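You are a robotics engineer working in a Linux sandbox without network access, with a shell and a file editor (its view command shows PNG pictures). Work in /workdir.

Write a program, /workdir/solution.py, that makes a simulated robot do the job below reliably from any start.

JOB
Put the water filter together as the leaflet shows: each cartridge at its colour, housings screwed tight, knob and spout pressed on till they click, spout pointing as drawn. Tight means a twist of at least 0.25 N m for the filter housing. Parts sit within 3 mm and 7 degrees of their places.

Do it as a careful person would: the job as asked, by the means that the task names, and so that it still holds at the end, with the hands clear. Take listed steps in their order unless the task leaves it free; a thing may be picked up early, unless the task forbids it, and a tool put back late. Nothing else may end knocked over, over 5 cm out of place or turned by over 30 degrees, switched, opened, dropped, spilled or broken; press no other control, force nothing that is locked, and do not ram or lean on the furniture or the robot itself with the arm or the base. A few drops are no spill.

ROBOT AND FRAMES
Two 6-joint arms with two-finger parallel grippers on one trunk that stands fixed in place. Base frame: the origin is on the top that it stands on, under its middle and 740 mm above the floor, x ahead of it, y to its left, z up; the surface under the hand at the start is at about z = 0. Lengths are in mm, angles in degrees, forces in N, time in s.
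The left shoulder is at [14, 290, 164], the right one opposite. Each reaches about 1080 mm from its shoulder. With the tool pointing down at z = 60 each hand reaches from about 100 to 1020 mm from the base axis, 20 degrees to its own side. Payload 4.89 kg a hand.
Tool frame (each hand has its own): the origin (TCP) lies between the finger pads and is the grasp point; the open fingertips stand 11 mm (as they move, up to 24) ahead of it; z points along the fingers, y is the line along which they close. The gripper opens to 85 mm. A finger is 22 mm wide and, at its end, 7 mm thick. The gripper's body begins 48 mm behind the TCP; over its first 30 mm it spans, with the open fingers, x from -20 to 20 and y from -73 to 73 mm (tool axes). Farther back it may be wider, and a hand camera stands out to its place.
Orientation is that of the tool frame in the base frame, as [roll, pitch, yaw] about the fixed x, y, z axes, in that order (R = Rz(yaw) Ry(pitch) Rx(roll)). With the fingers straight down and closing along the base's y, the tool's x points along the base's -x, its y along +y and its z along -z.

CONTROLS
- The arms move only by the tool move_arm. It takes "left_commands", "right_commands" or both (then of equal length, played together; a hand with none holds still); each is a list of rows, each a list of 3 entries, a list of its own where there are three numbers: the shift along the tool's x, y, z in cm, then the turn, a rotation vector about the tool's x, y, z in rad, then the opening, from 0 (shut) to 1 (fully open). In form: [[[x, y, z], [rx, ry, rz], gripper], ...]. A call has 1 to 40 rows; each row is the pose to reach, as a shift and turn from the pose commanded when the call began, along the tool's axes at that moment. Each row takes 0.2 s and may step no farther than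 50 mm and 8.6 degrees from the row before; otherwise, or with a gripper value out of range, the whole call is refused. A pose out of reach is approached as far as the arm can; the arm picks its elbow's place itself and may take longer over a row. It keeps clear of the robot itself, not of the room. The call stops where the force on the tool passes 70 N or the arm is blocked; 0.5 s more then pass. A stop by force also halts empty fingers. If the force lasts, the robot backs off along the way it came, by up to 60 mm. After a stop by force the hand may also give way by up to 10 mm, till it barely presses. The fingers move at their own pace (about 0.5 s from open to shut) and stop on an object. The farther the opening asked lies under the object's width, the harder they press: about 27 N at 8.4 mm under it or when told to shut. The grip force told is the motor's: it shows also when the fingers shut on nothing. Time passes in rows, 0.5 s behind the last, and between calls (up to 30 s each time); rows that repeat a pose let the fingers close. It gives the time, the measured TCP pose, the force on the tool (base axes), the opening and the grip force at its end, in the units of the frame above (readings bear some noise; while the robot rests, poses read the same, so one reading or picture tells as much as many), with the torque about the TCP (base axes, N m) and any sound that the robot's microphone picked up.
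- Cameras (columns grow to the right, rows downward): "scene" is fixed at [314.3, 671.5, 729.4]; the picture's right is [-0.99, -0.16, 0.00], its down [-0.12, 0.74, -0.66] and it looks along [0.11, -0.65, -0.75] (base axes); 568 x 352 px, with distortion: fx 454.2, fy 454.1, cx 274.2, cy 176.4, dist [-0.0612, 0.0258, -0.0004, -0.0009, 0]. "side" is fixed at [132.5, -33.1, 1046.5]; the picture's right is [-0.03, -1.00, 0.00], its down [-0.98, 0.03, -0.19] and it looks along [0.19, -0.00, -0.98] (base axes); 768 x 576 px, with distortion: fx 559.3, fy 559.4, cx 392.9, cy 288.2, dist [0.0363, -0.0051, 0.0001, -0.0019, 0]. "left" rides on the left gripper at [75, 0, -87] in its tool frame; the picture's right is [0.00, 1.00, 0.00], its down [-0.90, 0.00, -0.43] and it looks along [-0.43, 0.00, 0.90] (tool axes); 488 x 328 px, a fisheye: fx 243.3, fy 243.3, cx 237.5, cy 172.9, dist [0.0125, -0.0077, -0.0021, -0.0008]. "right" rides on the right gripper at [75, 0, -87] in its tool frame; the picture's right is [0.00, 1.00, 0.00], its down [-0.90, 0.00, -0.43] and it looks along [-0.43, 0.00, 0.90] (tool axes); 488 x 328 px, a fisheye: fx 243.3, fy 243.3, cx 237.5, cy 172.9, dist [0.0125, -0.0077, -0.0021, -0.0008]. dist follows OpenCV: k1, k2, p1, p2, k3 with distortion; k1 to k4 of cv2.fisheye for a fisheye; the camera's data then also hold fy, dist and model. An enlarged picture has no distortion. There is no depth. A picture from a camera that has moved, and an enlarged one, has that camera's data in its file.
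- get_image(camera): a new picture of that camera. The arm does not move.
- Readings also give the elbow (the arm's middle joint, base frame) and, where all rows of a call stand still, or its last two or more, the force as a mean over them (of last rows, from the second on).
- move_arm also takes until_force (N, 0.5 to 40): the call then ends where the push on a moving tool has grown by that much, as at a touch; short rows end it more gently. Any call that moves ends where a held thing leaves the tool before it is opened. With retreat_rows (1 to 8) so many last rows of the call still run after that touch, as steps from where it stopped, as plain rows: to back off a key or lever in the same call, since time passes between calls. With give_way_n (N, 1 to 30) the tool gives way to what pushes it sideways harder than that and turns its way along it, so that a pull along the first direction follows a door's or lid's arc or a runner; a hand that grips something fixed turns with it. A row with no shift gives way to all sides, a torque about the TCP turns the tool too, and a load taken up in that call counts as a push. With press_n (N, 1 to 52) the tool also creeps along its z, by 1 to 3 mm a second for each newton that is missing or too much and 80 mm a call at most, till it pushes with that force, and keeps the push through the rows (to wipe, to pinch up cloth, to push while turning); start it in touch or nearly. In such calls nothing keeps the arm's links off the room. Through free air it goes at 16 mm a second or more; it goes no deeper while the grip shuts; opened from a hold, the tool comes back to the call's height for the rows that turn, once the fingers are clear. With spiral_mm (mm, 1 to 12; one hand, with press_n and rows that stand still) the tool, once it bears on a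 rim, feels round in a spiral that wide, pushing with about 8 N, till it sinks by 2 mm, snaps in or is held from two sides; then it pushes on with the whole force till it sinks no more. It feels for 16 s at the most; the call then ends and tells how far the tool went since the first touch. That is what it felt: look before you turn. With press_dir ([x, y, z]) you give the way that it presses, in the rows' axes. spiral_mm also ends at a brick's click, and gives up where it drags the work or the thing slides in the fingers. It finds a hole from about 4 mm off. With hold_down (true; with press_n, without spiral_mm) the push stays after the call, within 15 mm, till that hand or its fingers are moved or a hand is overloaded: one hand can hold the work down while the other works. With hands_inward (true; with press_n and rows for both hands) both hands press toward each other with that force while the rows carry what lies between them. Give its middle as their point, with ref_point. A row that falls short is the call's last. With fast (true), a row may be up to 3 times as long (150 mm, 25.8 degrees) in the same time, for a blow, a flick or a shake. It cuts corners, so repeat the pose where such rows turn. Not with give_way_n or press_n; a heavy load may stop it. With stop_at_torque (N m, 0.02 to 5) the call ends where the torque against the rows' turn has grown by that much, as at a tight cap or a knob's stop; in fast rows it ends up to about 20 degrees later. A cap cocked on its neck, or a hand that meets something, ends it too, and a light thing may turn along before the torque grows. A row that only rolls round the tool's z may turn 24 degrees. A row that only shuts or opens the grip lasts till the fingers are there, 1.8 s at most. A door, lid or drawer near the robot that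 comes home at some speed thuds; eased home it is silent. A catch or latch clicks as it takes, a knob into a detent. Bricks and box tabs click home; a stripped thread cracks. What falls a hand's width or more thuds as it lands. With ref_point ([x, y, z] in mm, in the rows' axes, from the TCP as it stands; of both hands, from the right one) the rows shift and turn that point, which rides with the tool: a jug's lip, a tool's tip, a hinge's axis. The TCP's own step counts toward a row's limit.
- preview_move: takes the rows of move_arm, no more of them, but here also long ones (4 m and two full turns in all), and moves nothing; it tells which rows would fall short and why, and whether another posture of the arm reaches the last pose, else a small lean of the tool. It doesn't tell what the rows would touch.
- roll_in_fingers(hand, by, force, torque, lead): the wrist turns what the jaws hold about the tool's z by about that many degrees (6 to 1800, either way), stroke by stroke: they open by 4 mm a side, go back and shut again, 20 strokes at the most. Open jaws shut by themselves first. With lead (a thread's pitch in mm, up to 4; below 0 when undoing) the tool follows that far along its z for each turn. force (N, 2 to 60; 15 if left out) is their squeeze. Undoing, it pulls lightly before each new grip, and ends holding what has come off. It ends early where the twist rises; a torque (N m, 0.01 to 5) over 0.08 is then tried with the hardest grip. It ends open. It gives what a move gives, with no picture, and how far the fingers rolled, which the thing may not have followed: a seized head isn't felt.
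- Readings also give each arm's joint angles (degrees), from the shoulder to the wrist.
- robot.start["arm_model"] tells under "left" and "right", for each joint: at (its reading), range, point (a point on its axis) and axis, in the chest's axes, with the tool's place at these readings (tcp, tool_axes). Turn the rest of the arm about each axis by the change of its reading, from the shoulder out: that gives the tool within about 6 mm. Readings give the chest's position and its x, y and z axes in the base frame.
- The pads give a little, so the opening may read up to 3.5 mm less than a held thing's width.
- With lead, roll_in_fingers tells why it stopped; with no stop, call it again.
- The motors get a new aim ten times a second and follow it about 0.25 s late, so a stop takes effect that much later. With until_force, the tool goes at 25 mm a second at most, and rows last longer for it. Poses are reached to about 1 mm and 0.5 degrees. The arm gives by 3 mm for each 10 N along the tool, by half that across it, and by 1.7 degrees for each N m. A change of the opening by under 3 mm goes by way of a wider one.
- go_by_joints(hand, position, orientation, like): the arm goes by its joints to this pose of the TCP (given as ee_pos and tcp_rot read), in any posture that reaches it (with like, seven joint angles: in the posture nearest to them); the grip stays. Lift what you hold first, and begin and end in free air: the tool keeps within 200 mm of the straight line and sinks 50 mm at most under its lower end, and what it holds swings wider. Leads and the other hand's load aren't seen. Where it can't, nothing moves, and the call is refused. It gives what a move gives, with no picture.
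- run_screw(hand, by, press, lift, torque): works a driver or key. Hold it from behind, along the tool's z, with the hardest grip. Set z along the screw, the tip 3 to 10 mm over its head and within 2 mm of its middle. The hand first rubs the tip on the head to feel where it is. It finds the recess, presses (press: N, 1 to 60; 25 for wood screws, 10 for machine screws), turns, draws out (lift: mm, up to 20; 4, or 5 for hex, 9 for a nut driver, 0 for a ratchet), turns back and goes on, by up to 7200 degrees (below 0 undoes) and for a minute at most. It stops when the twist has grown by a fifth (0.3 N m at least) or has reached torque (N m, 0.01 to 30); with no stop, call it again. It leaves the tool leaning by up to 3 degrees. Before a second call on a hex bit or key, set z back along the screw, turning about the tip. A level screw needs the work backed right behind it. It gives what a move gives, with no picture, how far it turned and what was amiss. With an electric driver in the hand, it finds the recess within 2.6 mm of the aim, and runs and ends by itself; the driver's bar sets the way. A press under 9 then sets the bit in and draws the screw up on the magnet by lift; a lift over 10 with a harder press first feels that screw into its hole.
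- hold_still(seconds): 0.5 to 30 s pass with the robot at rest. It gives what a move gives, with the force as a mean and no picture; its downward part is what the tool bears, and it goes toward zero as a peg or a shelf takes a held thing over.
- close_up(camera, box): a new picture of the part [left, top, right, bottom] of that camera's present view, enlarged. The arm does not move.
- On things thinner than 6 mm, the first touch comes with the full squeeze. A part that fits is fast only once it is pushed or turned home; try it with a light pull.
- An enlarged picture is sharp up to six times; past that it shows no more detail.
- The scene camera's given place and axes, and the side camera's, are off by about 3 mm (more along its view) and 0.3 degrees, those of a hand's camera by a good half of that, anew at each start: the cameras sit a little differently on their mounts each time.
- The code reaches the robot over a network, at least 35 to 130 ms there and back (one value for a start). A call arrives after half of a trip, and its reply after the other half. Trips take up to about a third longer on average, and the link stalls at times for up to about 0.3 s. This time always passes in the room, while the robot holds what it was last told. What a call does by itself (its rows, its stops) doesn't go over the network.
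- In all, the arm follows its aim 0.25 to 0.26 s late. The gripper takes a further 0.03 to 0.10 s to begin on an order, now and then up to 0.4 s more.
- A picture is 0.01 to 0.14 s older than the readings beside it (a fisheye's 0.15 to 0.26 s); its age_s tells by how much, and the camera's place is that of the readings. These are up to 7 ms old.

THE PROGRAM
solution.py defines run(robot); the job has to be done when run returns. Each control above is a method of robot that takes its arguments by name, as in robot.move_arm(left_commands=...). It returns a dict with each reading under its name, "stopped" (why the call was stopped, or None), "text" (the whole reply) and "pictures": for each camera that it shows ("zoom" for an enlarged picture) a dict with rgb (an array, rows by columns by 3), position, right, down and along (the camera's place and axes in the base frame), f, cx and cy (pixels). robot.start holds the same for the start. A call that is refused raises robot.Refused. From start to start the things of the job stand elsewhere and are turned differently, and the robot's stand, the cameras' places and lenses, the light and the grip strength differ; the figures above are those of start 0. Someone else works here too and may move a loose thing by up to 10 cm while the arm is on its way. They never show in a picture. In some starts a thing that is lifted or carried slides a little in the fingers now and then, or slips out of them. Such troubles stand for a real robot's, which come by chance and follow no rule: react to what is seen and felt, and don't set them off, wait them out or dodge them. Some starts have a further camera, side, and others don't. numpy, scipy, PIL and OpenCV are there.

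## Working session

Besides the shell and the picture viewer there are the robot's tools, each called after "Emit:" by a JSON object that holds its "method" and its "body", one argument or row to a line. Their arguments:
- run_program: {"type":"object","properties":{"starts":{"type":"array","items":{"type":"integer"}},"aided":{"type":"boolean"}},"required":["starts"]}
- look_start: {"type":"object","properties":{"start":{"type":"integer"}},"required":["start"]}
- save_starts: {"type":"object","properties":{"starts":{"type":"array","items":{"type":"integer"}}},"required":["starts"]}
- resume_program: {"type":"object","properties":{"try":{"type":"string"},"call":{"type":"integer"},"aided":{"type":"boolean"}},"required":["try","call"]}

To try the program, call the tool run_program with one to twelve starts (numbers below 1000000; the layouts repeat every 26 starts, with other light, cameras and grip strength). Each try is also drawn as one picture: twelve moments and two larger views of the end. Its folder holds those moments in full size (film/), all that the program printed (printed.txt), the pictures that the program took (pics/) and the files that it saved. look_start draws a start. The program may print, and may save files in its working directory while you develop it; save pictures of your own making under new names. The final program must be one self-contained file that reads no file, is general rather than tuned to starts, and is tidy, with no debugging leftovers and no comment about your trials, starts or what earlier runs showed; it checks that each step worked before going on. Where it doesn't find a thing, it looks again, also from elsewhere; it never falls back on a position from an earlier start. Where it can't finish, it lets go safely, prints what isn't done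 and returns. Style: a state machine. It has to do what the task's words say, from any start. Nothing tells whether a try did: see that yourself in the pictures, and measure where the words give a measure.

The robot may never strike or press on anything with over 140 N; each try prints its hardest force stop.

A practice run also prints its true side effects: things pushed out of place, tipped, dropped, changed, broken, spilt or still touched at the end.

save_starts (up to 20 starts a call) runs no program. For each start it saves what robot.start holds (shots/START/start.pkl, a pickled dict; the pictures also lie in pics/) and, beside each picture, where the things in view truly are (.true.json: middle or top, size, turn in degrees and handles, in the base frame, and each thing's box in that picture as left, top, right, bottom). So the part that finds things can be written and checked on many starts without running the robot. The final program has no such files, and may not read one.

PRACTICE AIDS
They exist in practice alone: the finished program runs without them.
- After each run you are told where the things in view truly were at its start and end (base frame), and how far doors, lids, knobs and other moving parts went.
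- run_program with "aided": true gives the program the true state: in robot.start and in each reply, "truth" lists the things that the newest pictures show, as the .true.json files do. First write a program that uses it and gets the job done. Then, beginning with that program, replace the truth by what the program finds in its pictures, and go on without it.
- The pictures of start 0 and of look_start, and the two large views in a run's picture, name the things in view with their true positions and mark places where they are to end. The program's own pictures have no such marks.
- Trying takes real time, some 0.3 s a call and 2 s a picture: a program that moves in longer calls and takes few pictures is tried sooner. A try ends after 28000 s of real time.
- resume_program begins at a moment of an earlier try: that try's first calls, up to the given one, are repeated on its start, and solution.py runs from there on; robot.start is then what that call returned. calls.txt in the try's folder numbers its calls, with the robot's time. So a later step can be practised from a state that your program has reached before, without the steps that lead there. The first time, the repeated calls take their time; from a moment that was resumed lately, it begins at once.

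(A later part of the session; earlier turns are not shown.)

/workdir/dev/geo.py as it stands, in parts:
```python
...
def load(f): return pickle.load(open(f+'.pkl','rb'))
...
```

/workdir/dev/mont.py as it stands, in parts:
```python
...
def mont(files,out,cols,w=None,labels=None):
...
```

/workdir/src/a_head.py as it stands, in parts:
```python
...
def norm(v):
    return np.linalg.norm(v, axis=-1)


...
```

```bash
cd /workdir && for r in 004 005 006 007 008 009 010; do echo $r $(ls runs/${r}_start0/*.png | xargs -n1 basename | tr '\n' ' '); done; ls runs/005_start0 | head -5; head -c 1500 shots/3/pics/000_left.true.json; cat shots/3/pics/000_left.json; cat dev/mont.py
```

```text
004 film.png obl_end.png obl_hous.png obl_n3.png obl_spout.png obl_spout_low.png top_end.png top_hous.png top_knob.png top_n1.png top_n2.png top_n3.png top_seal.png top_spout.png
005 back.png back2.png film.png side.png
006 cart_held.png cart_over.png cart_pre.png film.png seal_held.png seal_over.png seal_pre.png
007 film.png h_held.png h_over.png h_pre.png
008 film.png k_held.png k_over.png k_pre.png obl_spout.png obl_spout0.png obl_spout_low.png top_spout.png
009 film.png s_held.png s_over.png s_pre.png
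010 film.png front_g85.png ly_a.png ly_b.png ly_c.png ly_sp.png ly_top.png mast_a.png mast_b.png prof.png side_g30.png side_g56.png side_g85.png
back.pkl
back.png
back2.pkl
back2.png
calls.txt
{"time_s": 0.0, "things": [{"name": "filter seal", "centre": [209.0, 189.0, 20.0], "size": [56.0, 56.0, 4.0], "yaw": 81.0, "tilt": 0, "foot_top_z": [18.0, 22.0], "box": [164, -90, 204, -62]}, {"name": "sediment cartridge", "centre": [476.0, 439.0, 45.0], "size": [36.0, 36.0, 90.0], "yaw": 20.0, "tilt": 0, "foot_top_z": [0.0, 90.0], "box": [318, 51, 363, 81]}, {"name": "filter seal", "centre": [196.0, 115.0, 20.0], "size": [56.0, 56.0, 4.0], "yaw": 81.0, "tilt": 0, "foot_top_z": [18.0, 22.0], "box": [123, -89, 165, -57]}, {"name": "carbon cartridge", "centre": [463.0, 318.0, 45.0], "size": [36.0, 36.0, 90.0], "yaw": -68.0, "tilt": 0, "foot_top_z": [0.0, 90.0], "box": [251, 38, 283, 65]}, {"name": "filter seal", "centre": [184.0, 41.0, 20.0], "size": [56.0, 56.0, 4.0], "yaw": 81.0, "tilt": 0, "foot_top_z": [18.0, 22.0], "box": [87, -85, 131, -50]}, {"name": "mineral cartridge", "centre": [344.0, 313.0, 45.0], "size": [36.0, 36.0, 90.0], "yaw": -95.0, "tilt": 0, "foot_top_z": [0.0, 90.0], "box": [247, -41, 281, -2]}, {"name": "filter housing", "centre": [217.0, -166.0, 59.0], "size": [55.0, 55.0, 117.0], "yaw": 51.0, "tilt": 0, "foot_top_z": [0.0, 117.0], "box": [-5, -60, 66, 14]}, {"name": "filter housing", "centre": [271.0, -305.0, 59.0], "size": [55.0, 55.0, 117.0], "yaw": 21.0, "tilt": 0, "foot_top_z": [0.0, 117.0]}, {"name": "filter housing", "centre": [323.0, -177.0, 59.0], "size": [55.0, 55.0, 117.0], "yaw": 79.0, "tilt": 0, "foot_top_z": [0.0, 117.0], "box": [-22, -25, 5{"position": [481.8, 276.8, 424.6], "right": [-0.0007, 1.0, -0.0019], "down": [0.9019, 0.0014, 0.432], "along":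 [0.432, -0.0014, -0.9019], "f": 243.3, "cx": 237.5, "cy": 172.9, "fy": 243.3, "dist": [0.0125, -0.0077, -0.0021, -0.0008], "model": "fisheye", "age_s": 0.189}import sys,cv2,numpy as np
def mont(files,out,cols,w=None,labels=None):
    ims=[cv2.imread(f) if isinstance(f,str) else f for f in files]
    w=w or max(i.shape[1] for i in ims)
    ims=[cv2.resize(i,(w,int(i.shape[0]*w/i.shape[1])),interpolation=cv2.INTER_AREA if w<i.shape[1] else cv2.INTER_CUBIC) for i in ims]
    h=max(i.shape[0] for i in ims)
    rows=(len(ims)+cols-1)//cols
    o=np.zeros((rows*h,cols*w,3),np.uint8)
    for k,i in enumerate(ims):
        o[k//cols*h:k//cols*h+i.shape[0],k%cols*w:k%cols*w+w]=i
        if labels: cv2.putText(o,str(labels[k]),(k%cols*w+3,k//cols*h+16),0,0.55,(0,0,255),2)
    cv2.imwrite(out,o)
if __name__=='__main__':
    import os
    mont(sys.argv[4:],sys.argv[1],int(sys.argv[2]),int(sys.argv[3]) or None,[os.path.basename(f)[:-4] for f in sys.argv[4:]])
```

```bash
cd /workdir && python3 dev/mont.py /tmp/m.png 3 560 shots/3/pics/000_side.png shots/3/pics/000_left.png shots/3/pics/000_right.png shots/8/pics/000_left.png shots/8/pics/000_right.png shots/14/pics/000_left.png; ls shots/*/pics/000_side.png | wc -l
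```

```text
29
```

View /tmp/m.png

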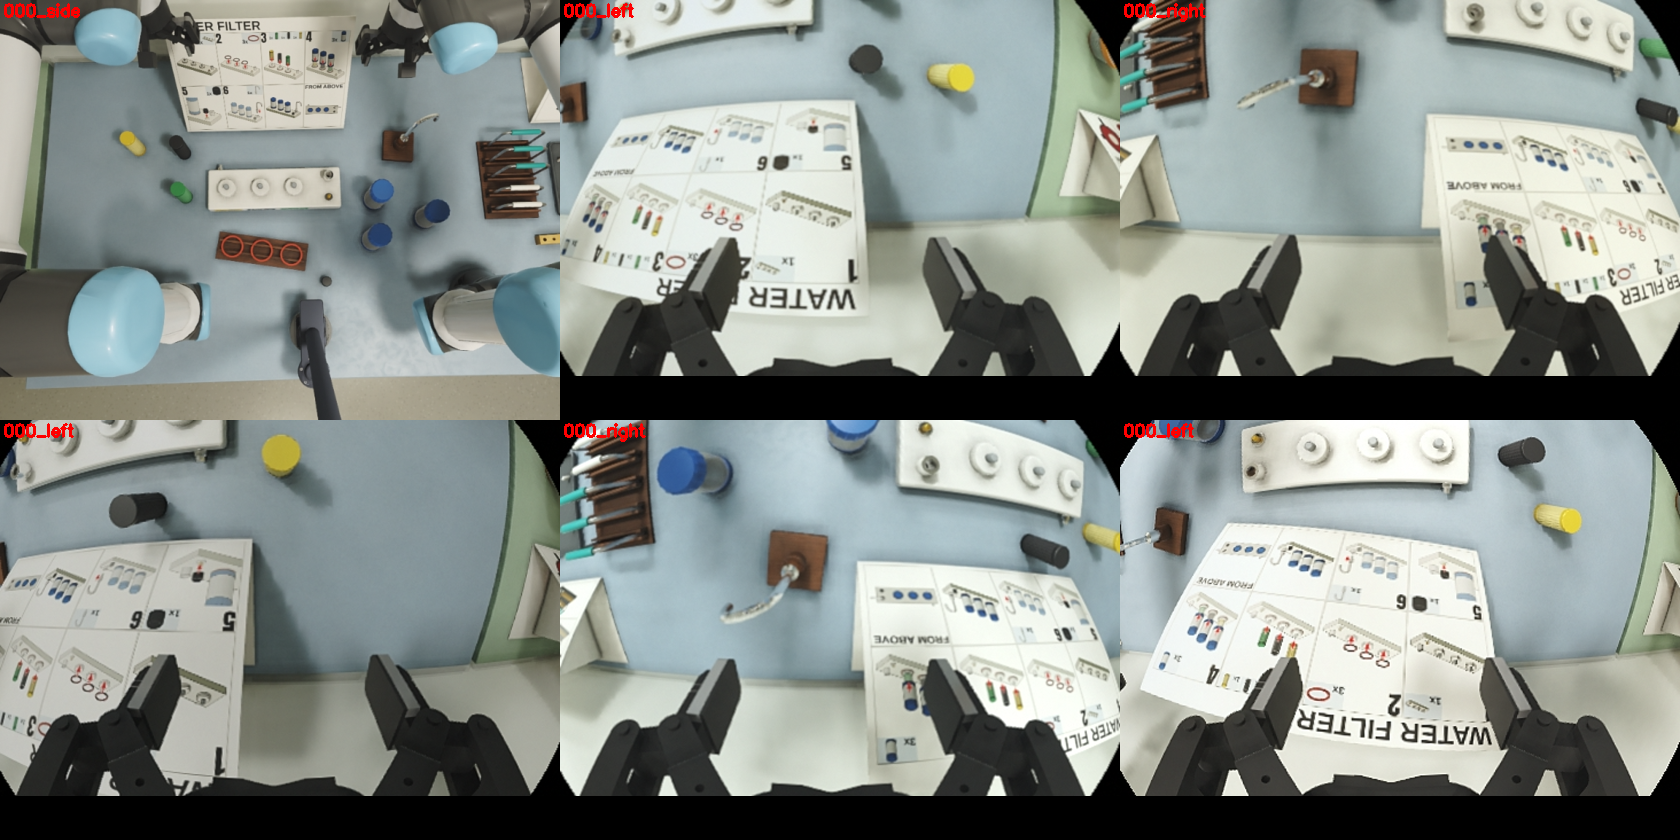

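```bash
cd /workdir && python3 dev/mont.py /tmp/m2.png 4 420 runs/006_start0/{seal_pre,seal_held,seal_over,cart_pre,cart_held,cart_over}.png runs/007_start0/h_{pre,held,over}.png runs/008_start0/k_{pre,held,over}.png runs/009_start0/s_{pre,held,over}.png runs/004_start0/top_end.png
```

```text
(no output)
```

View /tmp/m2.png

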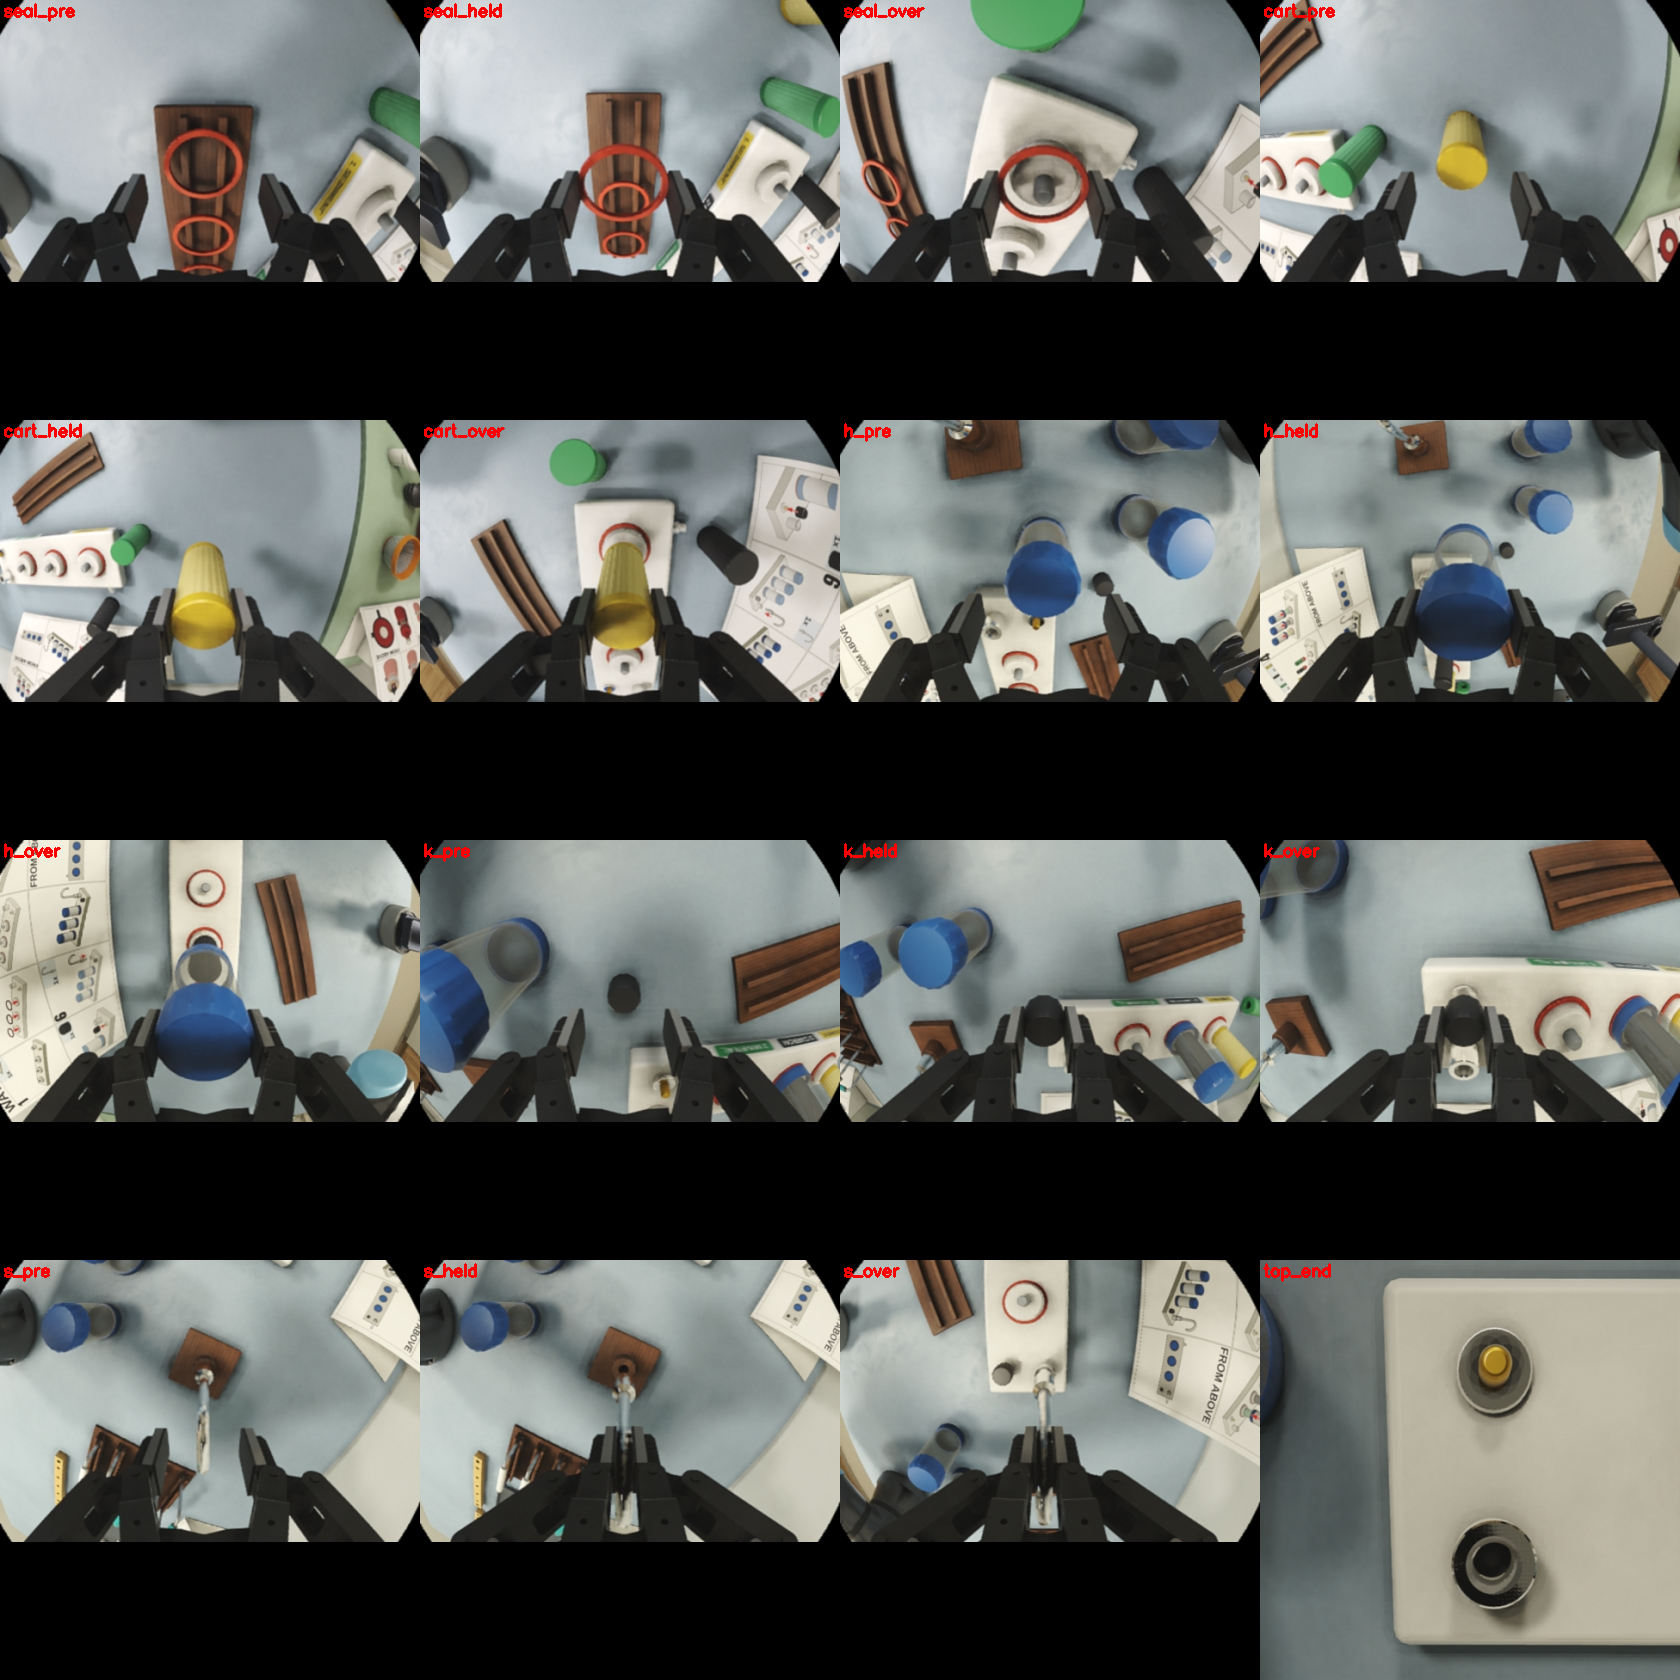

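```bash
cd /workdir && python3 dev/mont.py /tmp/m2.png 4 400 runs/004_start0/{top_n1,obl_n3,obl_end,top_seal,top_hous,obl_hous,top_knob,top_spout}.png runs/008_start0/{obl_spout,obl_spout_low}.png runs/010_start0/{ly_a,ly_top}.png
```

```text
(no output)
```

View /tmp/m2.png

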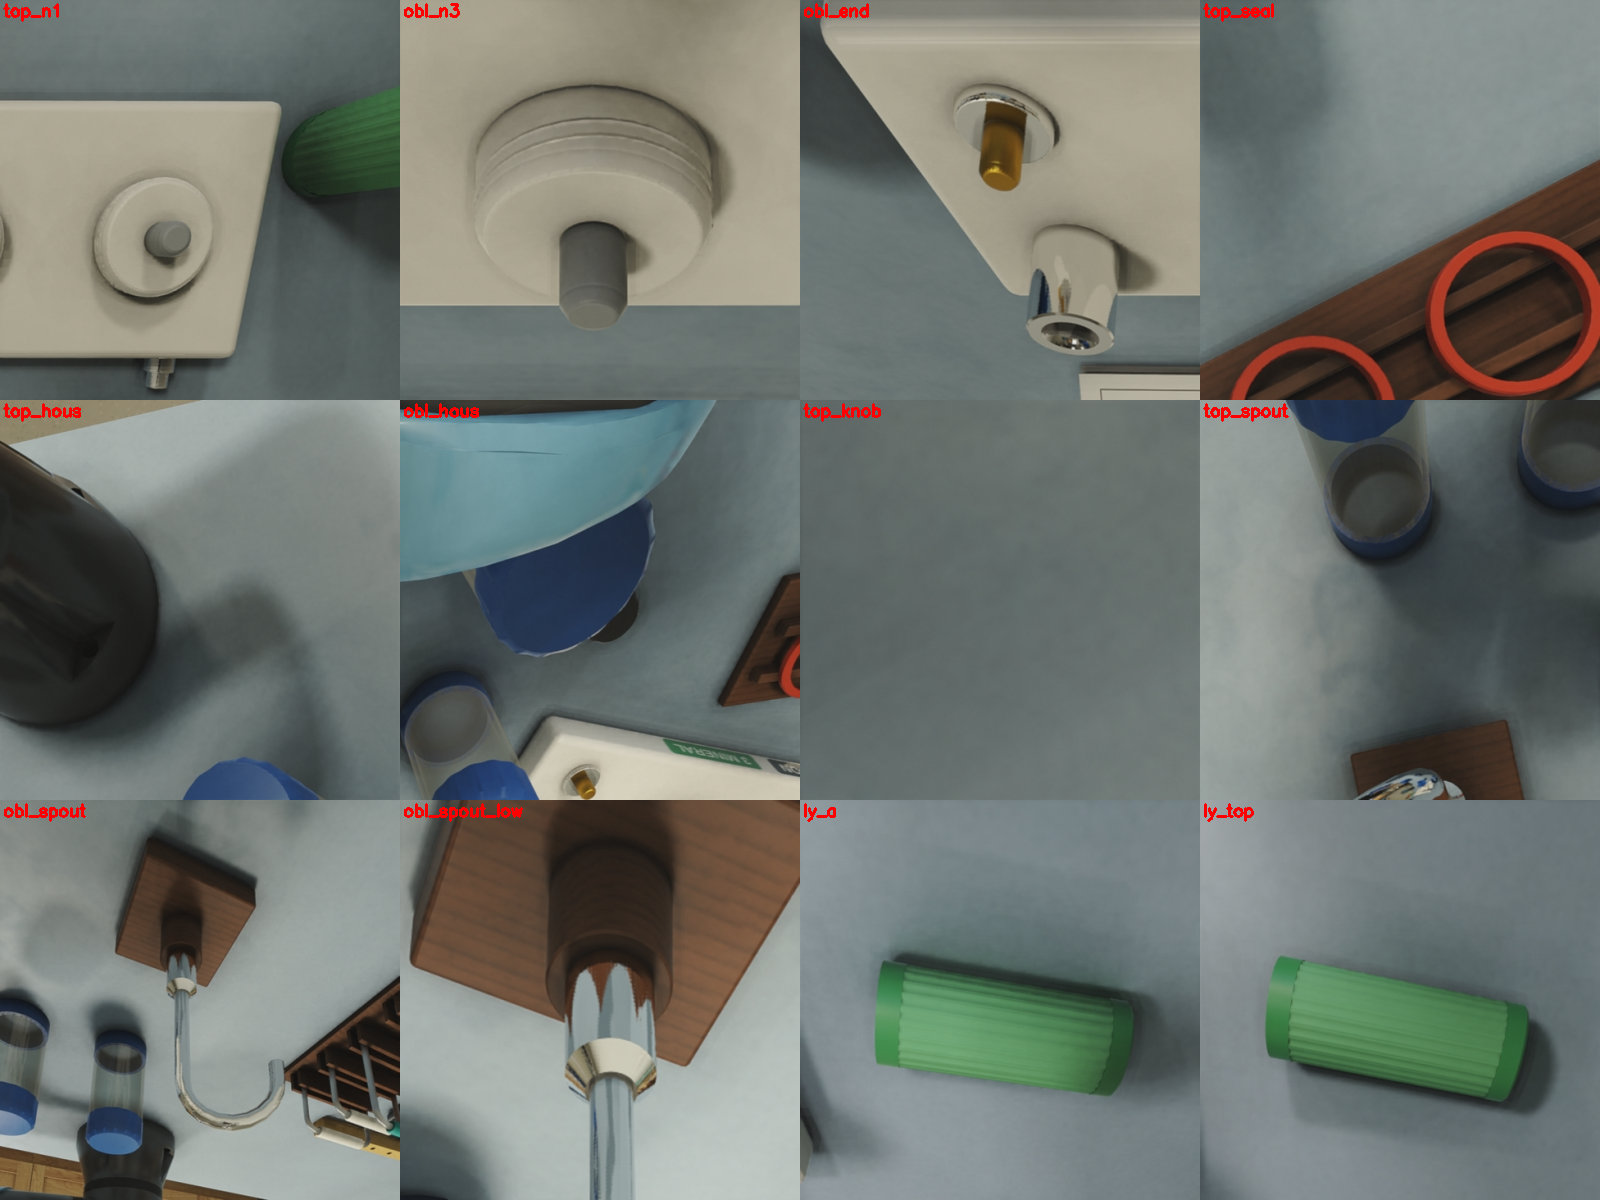

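```bash
cd /workdir && cat > dev/leaf.py <<'EOF'
import json,cv2,numpy as np,sys
sys.path.insert(0,'dev'); from mont import mont
def proj(c,P):
    R=np.array([c['right'],c['down'],c['along']]); pc=(P-np.array(c['position']))@R.T
    K=np.array([[c['f'],0,c['cx']],[0,c.get('fy',c['f']),c['cy']],[0,0,1]])
    if c.get('model')=='fisheye': return cv2.fisheye.projectPoints(pc.reshape(-1,1,3),np.zeros(3),np.zeros(3),K,np.array(c['dist']))[0].reshape(-1,2)
    return cv2.projectPoints(pc.reshape(-1,1,3),np.zeros(3),np.zeros(3),K,np.array(c['dist']))[0].reshape(-1,2)
ims=[];lab=[]
for s in range(26):
    t=json.load(open(f'shots/{s}/pics/000_side.true.json'))['things']; L=[x for x in t if 'leaf' in x['name']][0]
    if s<3: print(L)
    c=json.load(open(f'shots/{s}/pics/000_side.json')); im=cv2.imread(f'shots/{s}/pics/000_side.png')
    a=np.radians(L['yaw']); u=np.array([np.cos(a),np.sin(a),0]); b=np.array([-np.sin(a),np.cos(a),0])
    C=np.array(L['centre']); up=b*193+np.array([0,0,265]); up/=np.linalg.norm(up)
    U,V=np.meshgrid(np.linspace(-10,220,300),np.linspace(130,-170,390))
    P=C+U[...,None]*u+V[...,None]*up
    m=proj(c,P.reshape(-1,3)).reshape(390,300,2).astype(np.float32)
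    ims.append(cv2.remap(im,m[...,0],m[...,1],cv2.INTER_CUBIC)); lab.append(s)
mont(ims,'/tmp/m.png',7,250,lab)
EOF
python3 dev/leaf.py
```

```text
{'name': 'water filter leaflet', 'centre': [661.0, 55.0, 133.0], 'size': [420.0, 193.0, 265.0], 'yaw': -91.0, 'tilt': 0, 'foot_top_z': [0.0, 265.0], 'box': [211, 14, 462, 173]}
{'name': 'water filter leaflet', 'centre': [631.0, 15.0, 133.0], 'size': [420.0, 193.0, 265.0], 'yaw': -83.0, 'tilt': 0, 'foot_top_z': [0.0, 265.0], 'box': [384, 18, 688, 329]}
{'name': 'water filter leaflet', 'centre': [638.0, 146.0, 133.0], 'size': [420.0, 193.0, 265.0], 'yaw': -90.0, 'tilt': 0, 'foot_top_z': [0.0, 265.0], 'box': [305, 60, 521, 261]}
```

View /tmp/m.png

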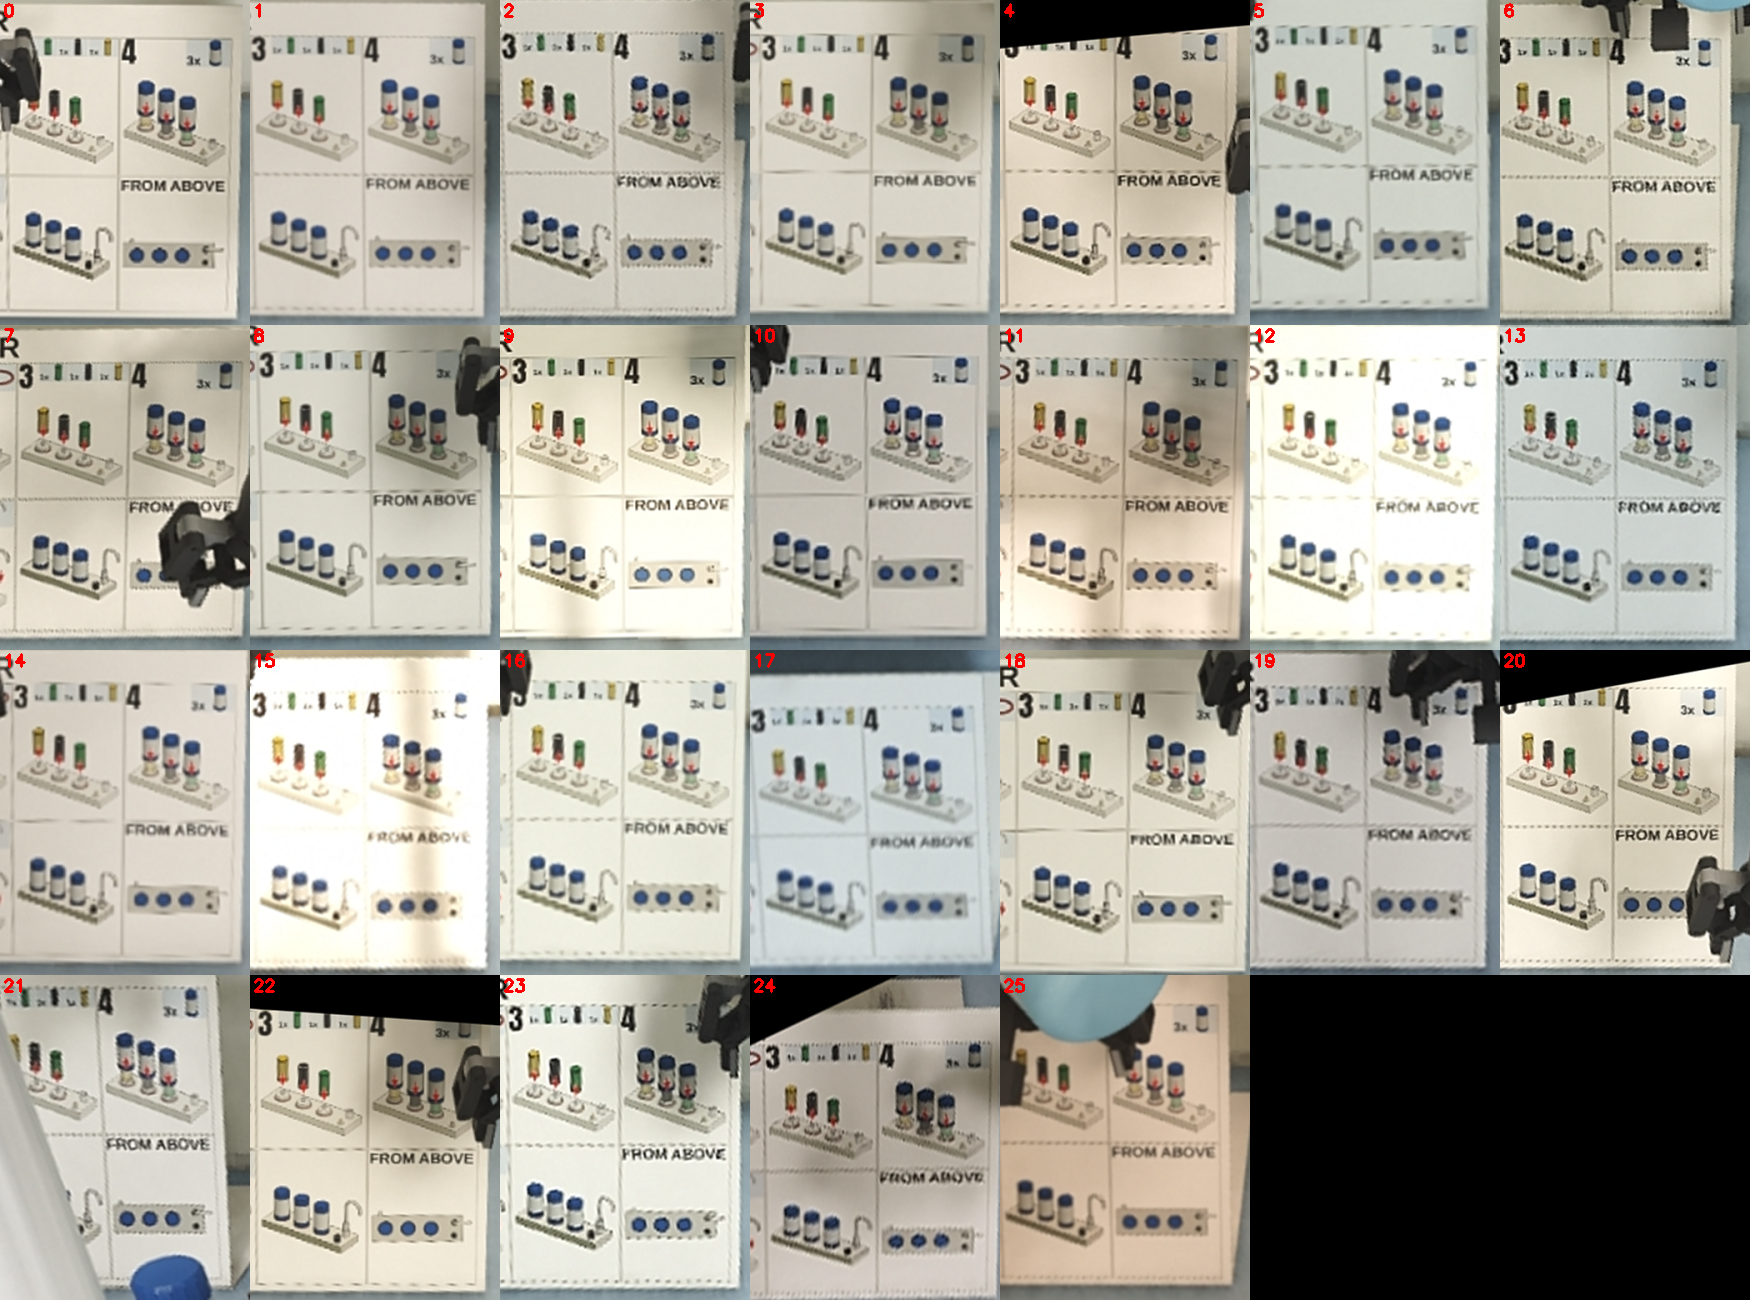

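```bash
cd /workdir
cat > dev/lay2.py <<'EOF'
import json,glob,numpy as np
from collections import defaultdict
D=defaultdict(list)
for s in range(26):
    T={}
    for f in glob.glob(f'shots/{s}/pics/*.true.json'):
        for t in json.load(open(f))['things']: T[(t['name'],tuple(t['centre']))]=t
    b=[t for t in T.values() if 'base' in t['name']][0]
    for t in T.values(): D[t['name']].append(np.r_[np.array(t['centre'])-[b['centre'][0],b['centre'][1],0],t['size'],t['yaw']])
for k,v in D.items():
    v=np.array(v); print(k,len(v),v.min(0),v.max(0))
EOF
python3 dev/lay2.py; python3 dev/mont.py /tmp/m.png 3 600 shots/{1,4,15,17,22,25}/pics/000_side.png
```

```text
Traceback (most recent call last):
  File "/workdir/dev/lay2.py", line 8, in <module>
    b=[t for t in T.values() if 'base' in t['name']][0]
      ~~~~~~~~~~~~~~~~~~~~~~~~~~~~~~~~~~~~~~~~~~~~~~^^^
IndexError: list index out of range
```

View /tmp/m.png

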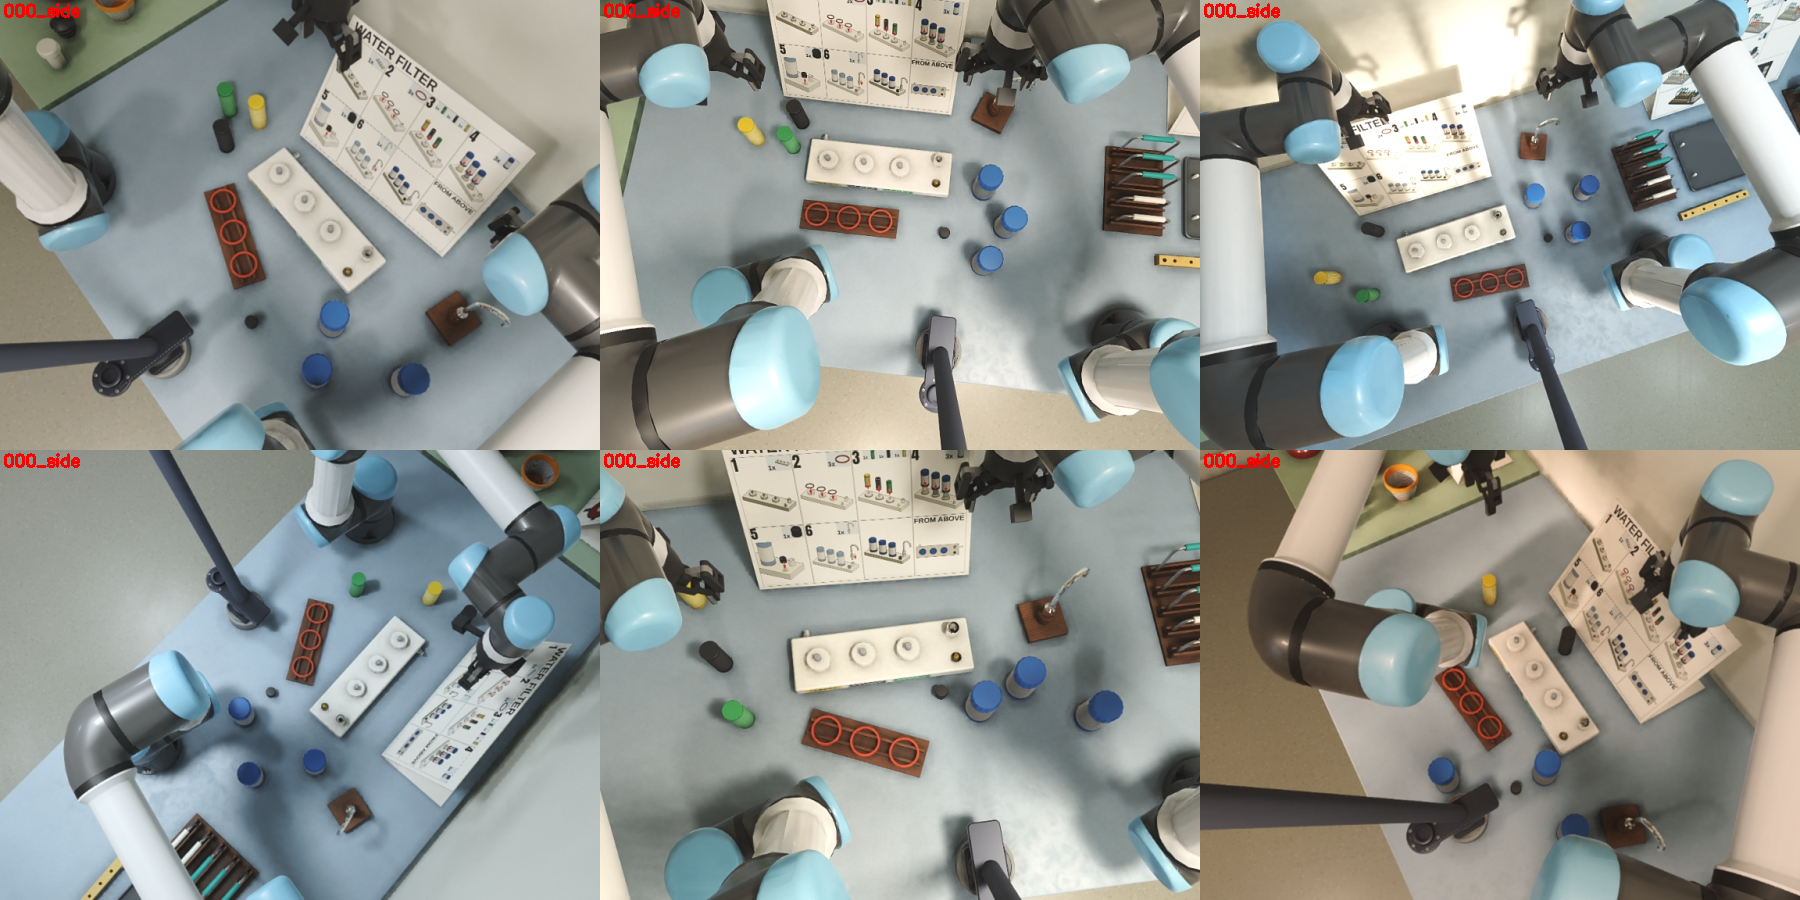

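```bash
cd /workdir && sed -i "s/b=\[t for t in T.values() if 'base' in t\['name'\]\]\[0\]/b=[t for t in T.values() if t['size'][0]==340][0]/" dev/lay2.py && python3 dev/lay2.py; cat > /tmp/w.py <<'EOF'
import json,cv2,numpy as np,sys
sys.path.insert(0,'dev'); from mont import mont
exec(open('dev/leaf.py').read().split('ims=[]')[0])
ims=[]
for s in (15,25,17):
    c=json.load(open(f'shots/{s}/pics/000_side.json')); im=cv2.imread(f'shots/{s}/pics/000_side.png')
    b=[t for t in json.load(open(f'shots/{s}/pics/000_side.true.json'))['things'] if t['size'][0]==340][0]['centre']
    Yv,Xv=np.meshgrid(np.linspace(700,-900,640),np.linspace(500,-500,400))
    P=np.stack([Xv+b[0],Yv+b[1],0*Xv],-1); m=proj(c,P.reshape(-1,3)).reshape(400,640,2).astype(np.float32)
    o=cv2.remap(im,m[...,0],m[...,1],cv2.INTER_CUBIC); o[::40,::4]=(0,0,255); o[::4,::40]=(0,0,255); ims.append(o)
mont(ims,'/tmp/m.png',3,600)
EOF
python3 /tmp/w.py
```

```text
Traceback (most recent call last):
  File "/workdir/dev/lay2.py", line 8, in <module>
    b=[t for t in T.values() if t['size'][0]==340][0]
      ~~~~~~~~~~~~~~~~~~~~~~~~~~~~~~~~~~~~~~~~~~~~^^^
IndexError: list index out of range
Traceback (most recent call last):
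  File "/tmp/w.py", line 7, in <module>
    b=[t for t in json.load(open(f'shots/{s}/pics/000_side.true.json'))['things'] if t['size'][0]==340][0]['centre']
      ~~~~~~~~~~~~~~~~~~~~~~~~~~~~~~~~~~~~~~~~~~~~~~~~~~~~~~~~~~~~~~~~~~~~~~~~~~~~~~~~~~~~~~~~~~~~~~~~~^^^
IndexError: list index out of range
```

View /tmp/m.png

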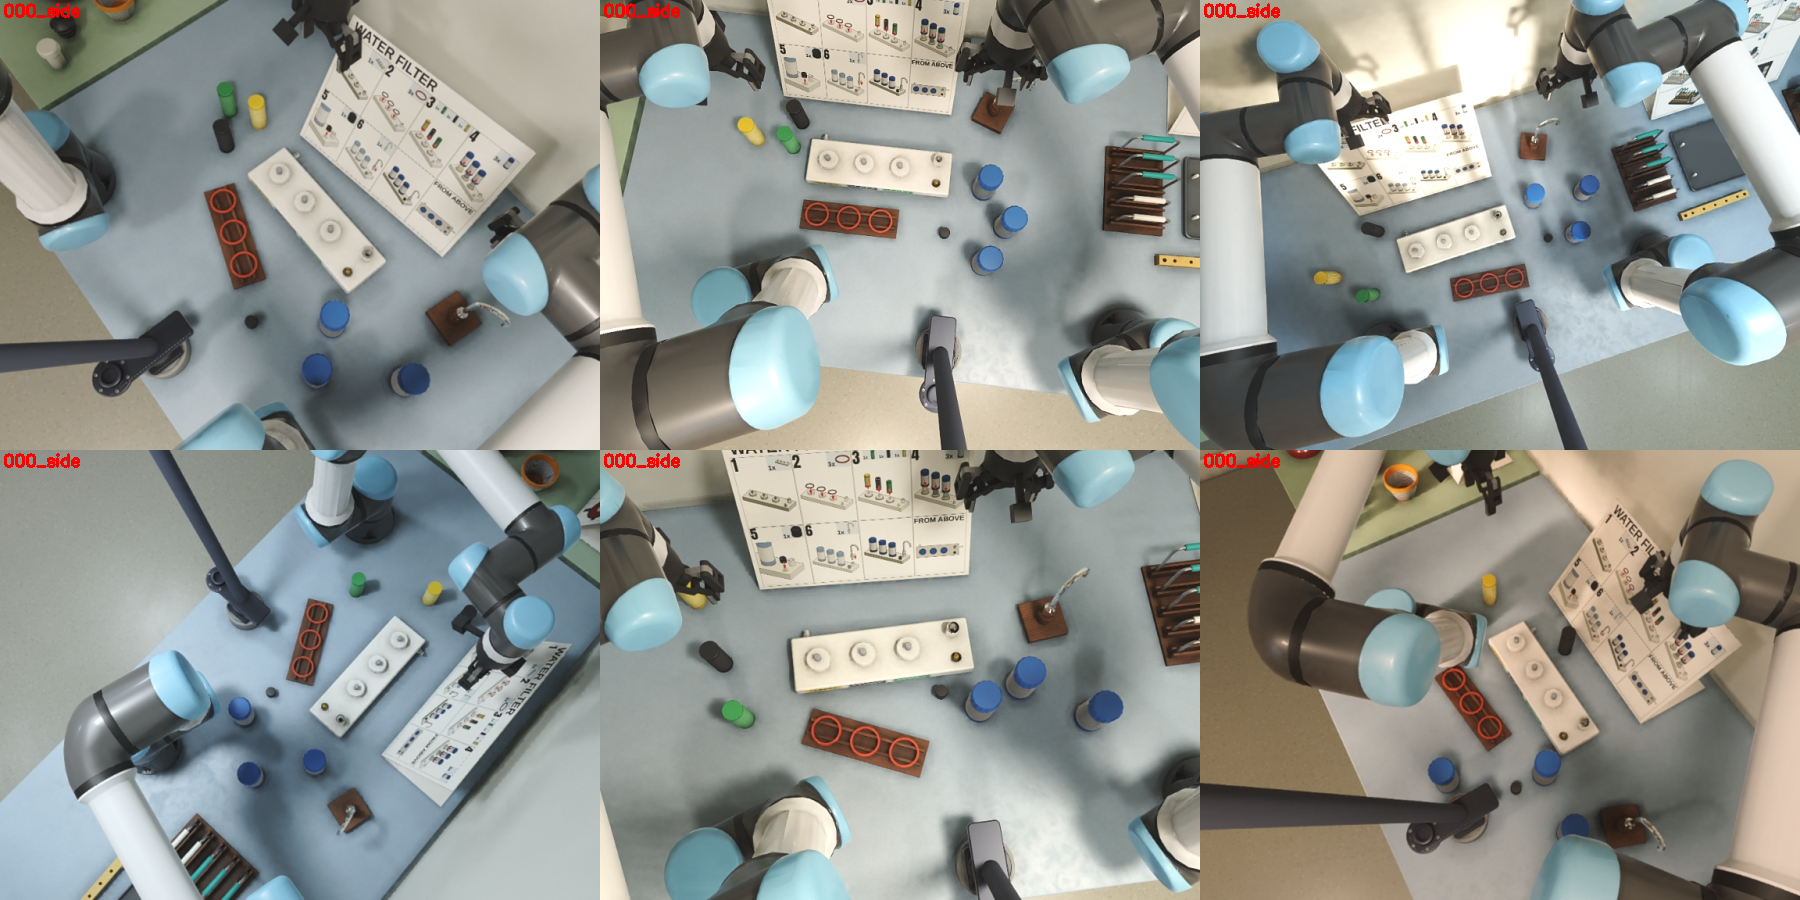

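```bash
cd /workdir && python3 -c "
import json
for t in json.load(open('shots/15/pics/000_side.true.json'))['things']: print(t['name'],t['centre'],t['size'],t['yaw'],[k for k in t if k not in('name','centre','size','yaw','tilt','box','foot_top_z')])
"; cat dev/lay.py
```

```text
filter seal [158.0, 151.0, 20.0] [56.0, 56.0, 4.0] 83.0 []
sediment cartridge [307.0, 507.0, 45.0] [36.0, 36.0, 90.0] -122.0 []
filter seal [149.0, 77.0, 20.0] [56.0, 56.0, 4.0] 83.0 []
carbon cartridge [401.0, 351.0, 45.0] [36.0, 36.0, 90.0] 36.0 []
filter seal [140.0, 2.0, 20.0] [56.0, 56.0, 4.0] 83.0 []
mineral cartridge [224.0, 413.0, 45.0] [36.0, 36.0, 90.0] -103.0 []
filter housing [208.0, -211.0, 59.0] [55.0, 55.0, 117.0] -96.0 []
filter housing [322.0, -278.0, 59.0] [55.0, 55.0, 117.0] -31.0 []
filter housing [347.0, -125.0, 59.0] [55.0, 55.0, 117.0] 136.0 []
filter spout [508.0, -210.0, 101.0] [76.0, 21.0, 162.0] -88.0 []
filter tap knob [221.0, -133.0, 12.0] [26.0, 26.0, 24.0] 64.0 []
water filter leaflet [557.0, 180.0, 133.0] [420.0, 193.0, 265.0] -91.0 []
spout holder [507.0, -181.0, 23.0] [80.0, 80.0, 46.0] -113.0 []
tall plate hoop [406.0, -480.0, 64.0] [107.0, 12.0, 111.0] -90.0 []
tall plate hoop [364.0, -480.0, 64.0] [107.0, 12.0, 111.0] -90.0 []
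tall plate hoop [322.0, -480.0, 64.0] [107.0, 12.0, 111.0] -90.0 []
import pickle,json,glob,os,numpy as np
for s in sorted(int(x) for x in os.listdir('shots')):
    d=pickle.load(open(f'shots/{s}/start.pkl','rb'))
    th={}
    for f in glob.glob(f'shots/{s}/pics/*.true.json'):
        for t in json.load(open(f))['things']:
            th[(t['name'],tuple(t['centre']))]=t
    print('== start',s,list(d['pictures']),d['left_ee_pos'],d['right_ee_pos'],d['left_tcp_rot'],d['right_tcp_rot'],d['chest position'])
    print('   scene',d['pictures']['scene']['position'],d['pictures']['scene']['along'], 'side', d['pictures']['side']['position'] if 'side' in d['pictures'] else None)
    for k in sorted(th):
        t=th[k]; print('    ',t['name'],t['centre'],t['size'],t['yaw'],t['tilt'],t['foot_top_z'], {a:b for a,b in t.items() if a not in('name','centre','size','yaw','tilt','foot_top_z','box')} or '')
```

```bash
cd /workdir && cat > dev/lays.py <<'EOF'
import json,glob,numpy as np,pickle
def things(s):
    T={}
    for f in glob.glob(f'/workdir/shots/{s}/pics/*.true.json'):
        for t in json.load(open(f))['things']: T[(t['name'],tuple(t['centre']))]=t
    return list(T.values())
if __name__=='__main__':
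    from collections import Counter
    print(Counter(t['name'] for s in range(26) for t in things(s)))
    for s in range(26):
        T=things(s); print(s,[(t['centre'],t['size']) for t in T if 'base' in t['name'] or 'water filter'==t['name']],[t['centre'] for t in T if 'hoop' in t['name']][:1],len(T))
EOF
python3 dev/lays.py
```

```text
Counter({'filter seal': 78, 'filter housing': 78, 'tall plate hoop': 37, 'sediment cartridge': 26, 'carbon cartridge': 26, 'mineral cartridge': 26, 'filter spout': 26, 'filter tap knob': 26, 'water filter leaflet': 26, 'spout holder': 23, 'water filter base': 22, 'seal board': 5, 'low plate hoop': 1})
0 [([413.0, 30.0, 32.0], [340.0, 121.0, 63.0])] [[506.0, -580.0, 64.0]] 16
1 [] [[506.0, -580.0, 64.0]] 16
2 [] [[506.0, -480.0, 64.0]] 16
3 [([363.0, 80.0, 32.0], [340.0, 121.0, 63.0])] [[456.0, -530.0, 64.0]] 15
4 [([413.0, 180.0, 32.0], [340.0, 121.0, 63.0])] [] 15
5 [([363.0, 80.0, 32.0], [340.0, 121.0, 63.0])] [] 14
6 [([313.0, 80.0, 32.0], [340.0, 121.0, 63.0])] [] 14
7 [([413.0, 180.0, 32.0], [340.0, 121.0, 63.0])] [] 15
8 [([413.0, 130.0, 32.0], [340.0, 121.0, 63.0])] [[506.0, -480.0, 64.0]] 16
9 [([363.0, 80.0, 32.0], [340.0, 121.0, 63.0])] [[456.0, -530.0, 64.0]] 15
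10 [] [[506.0, -580.0, 64.0]] 16
11 [([413.0, 80.0, 32.0], [340.0, 121.0, 63.0])] [[506.0, -530.0, 64.0]] 16
12 [([413.0, 30.0, 32.0], [340.0, 121.0, 63.0])] [[506.0, -580.0, 64.0]] 16
13 [([363.0, 80.0, 32.0], [340.0, 121.0, 63.0])] [[456.0, -530.0, 64.0]] 16
14 [([413.0, 30.0, 32.0], [340.0, 121.0, 63.0])] [[506.0, -580.0, 64.0]] 16
15 [] [[406.0, -480.0, 64.0]] 16
16 [([313.0, 80.0, 32.0], [340.0, 121.0, 63.0])] [[406.0, -530.0, 64.0]] 16
17 [([363.0, 80.0, 32.0], [340.0, 121.0, 63.0])] [[456.0, -530.0, 64.0]] 16
18 [([363.0, 80.0, 32.0], [340.0, 121.0, 63.0])] [[456.0, -530.0, 64.0]] 16
19 [([363.0, 80.0, 32.0], [340.0, 121.0, 63.0])] [[456.0, -530.0, 64.0]] 16
20 [([413.0, 180.0, 32.0], [340.0, 121.0, 63.0])] [] 15
21 [([313.0, 80.0, 32.0], [340.0, 121.0, 63.0])] [] 14
22 [([413.0, 130.0, 32.0], [340.0, 121.0, 63.0])] [[506.0, -480.0, 64.0]] 16
23 [([363.0, 80.0, 32.0], [340.0, 121.0, 63.0])] [[456.0, -530.0, 64.0]] 15
24 [([363.0, 180.0, 32.0], [340.0, 121.0, 63.0])] [] 15
25 [([313.0, 180.0, 32.0], [340.0, 121.0, 63.0])] [] 13
```

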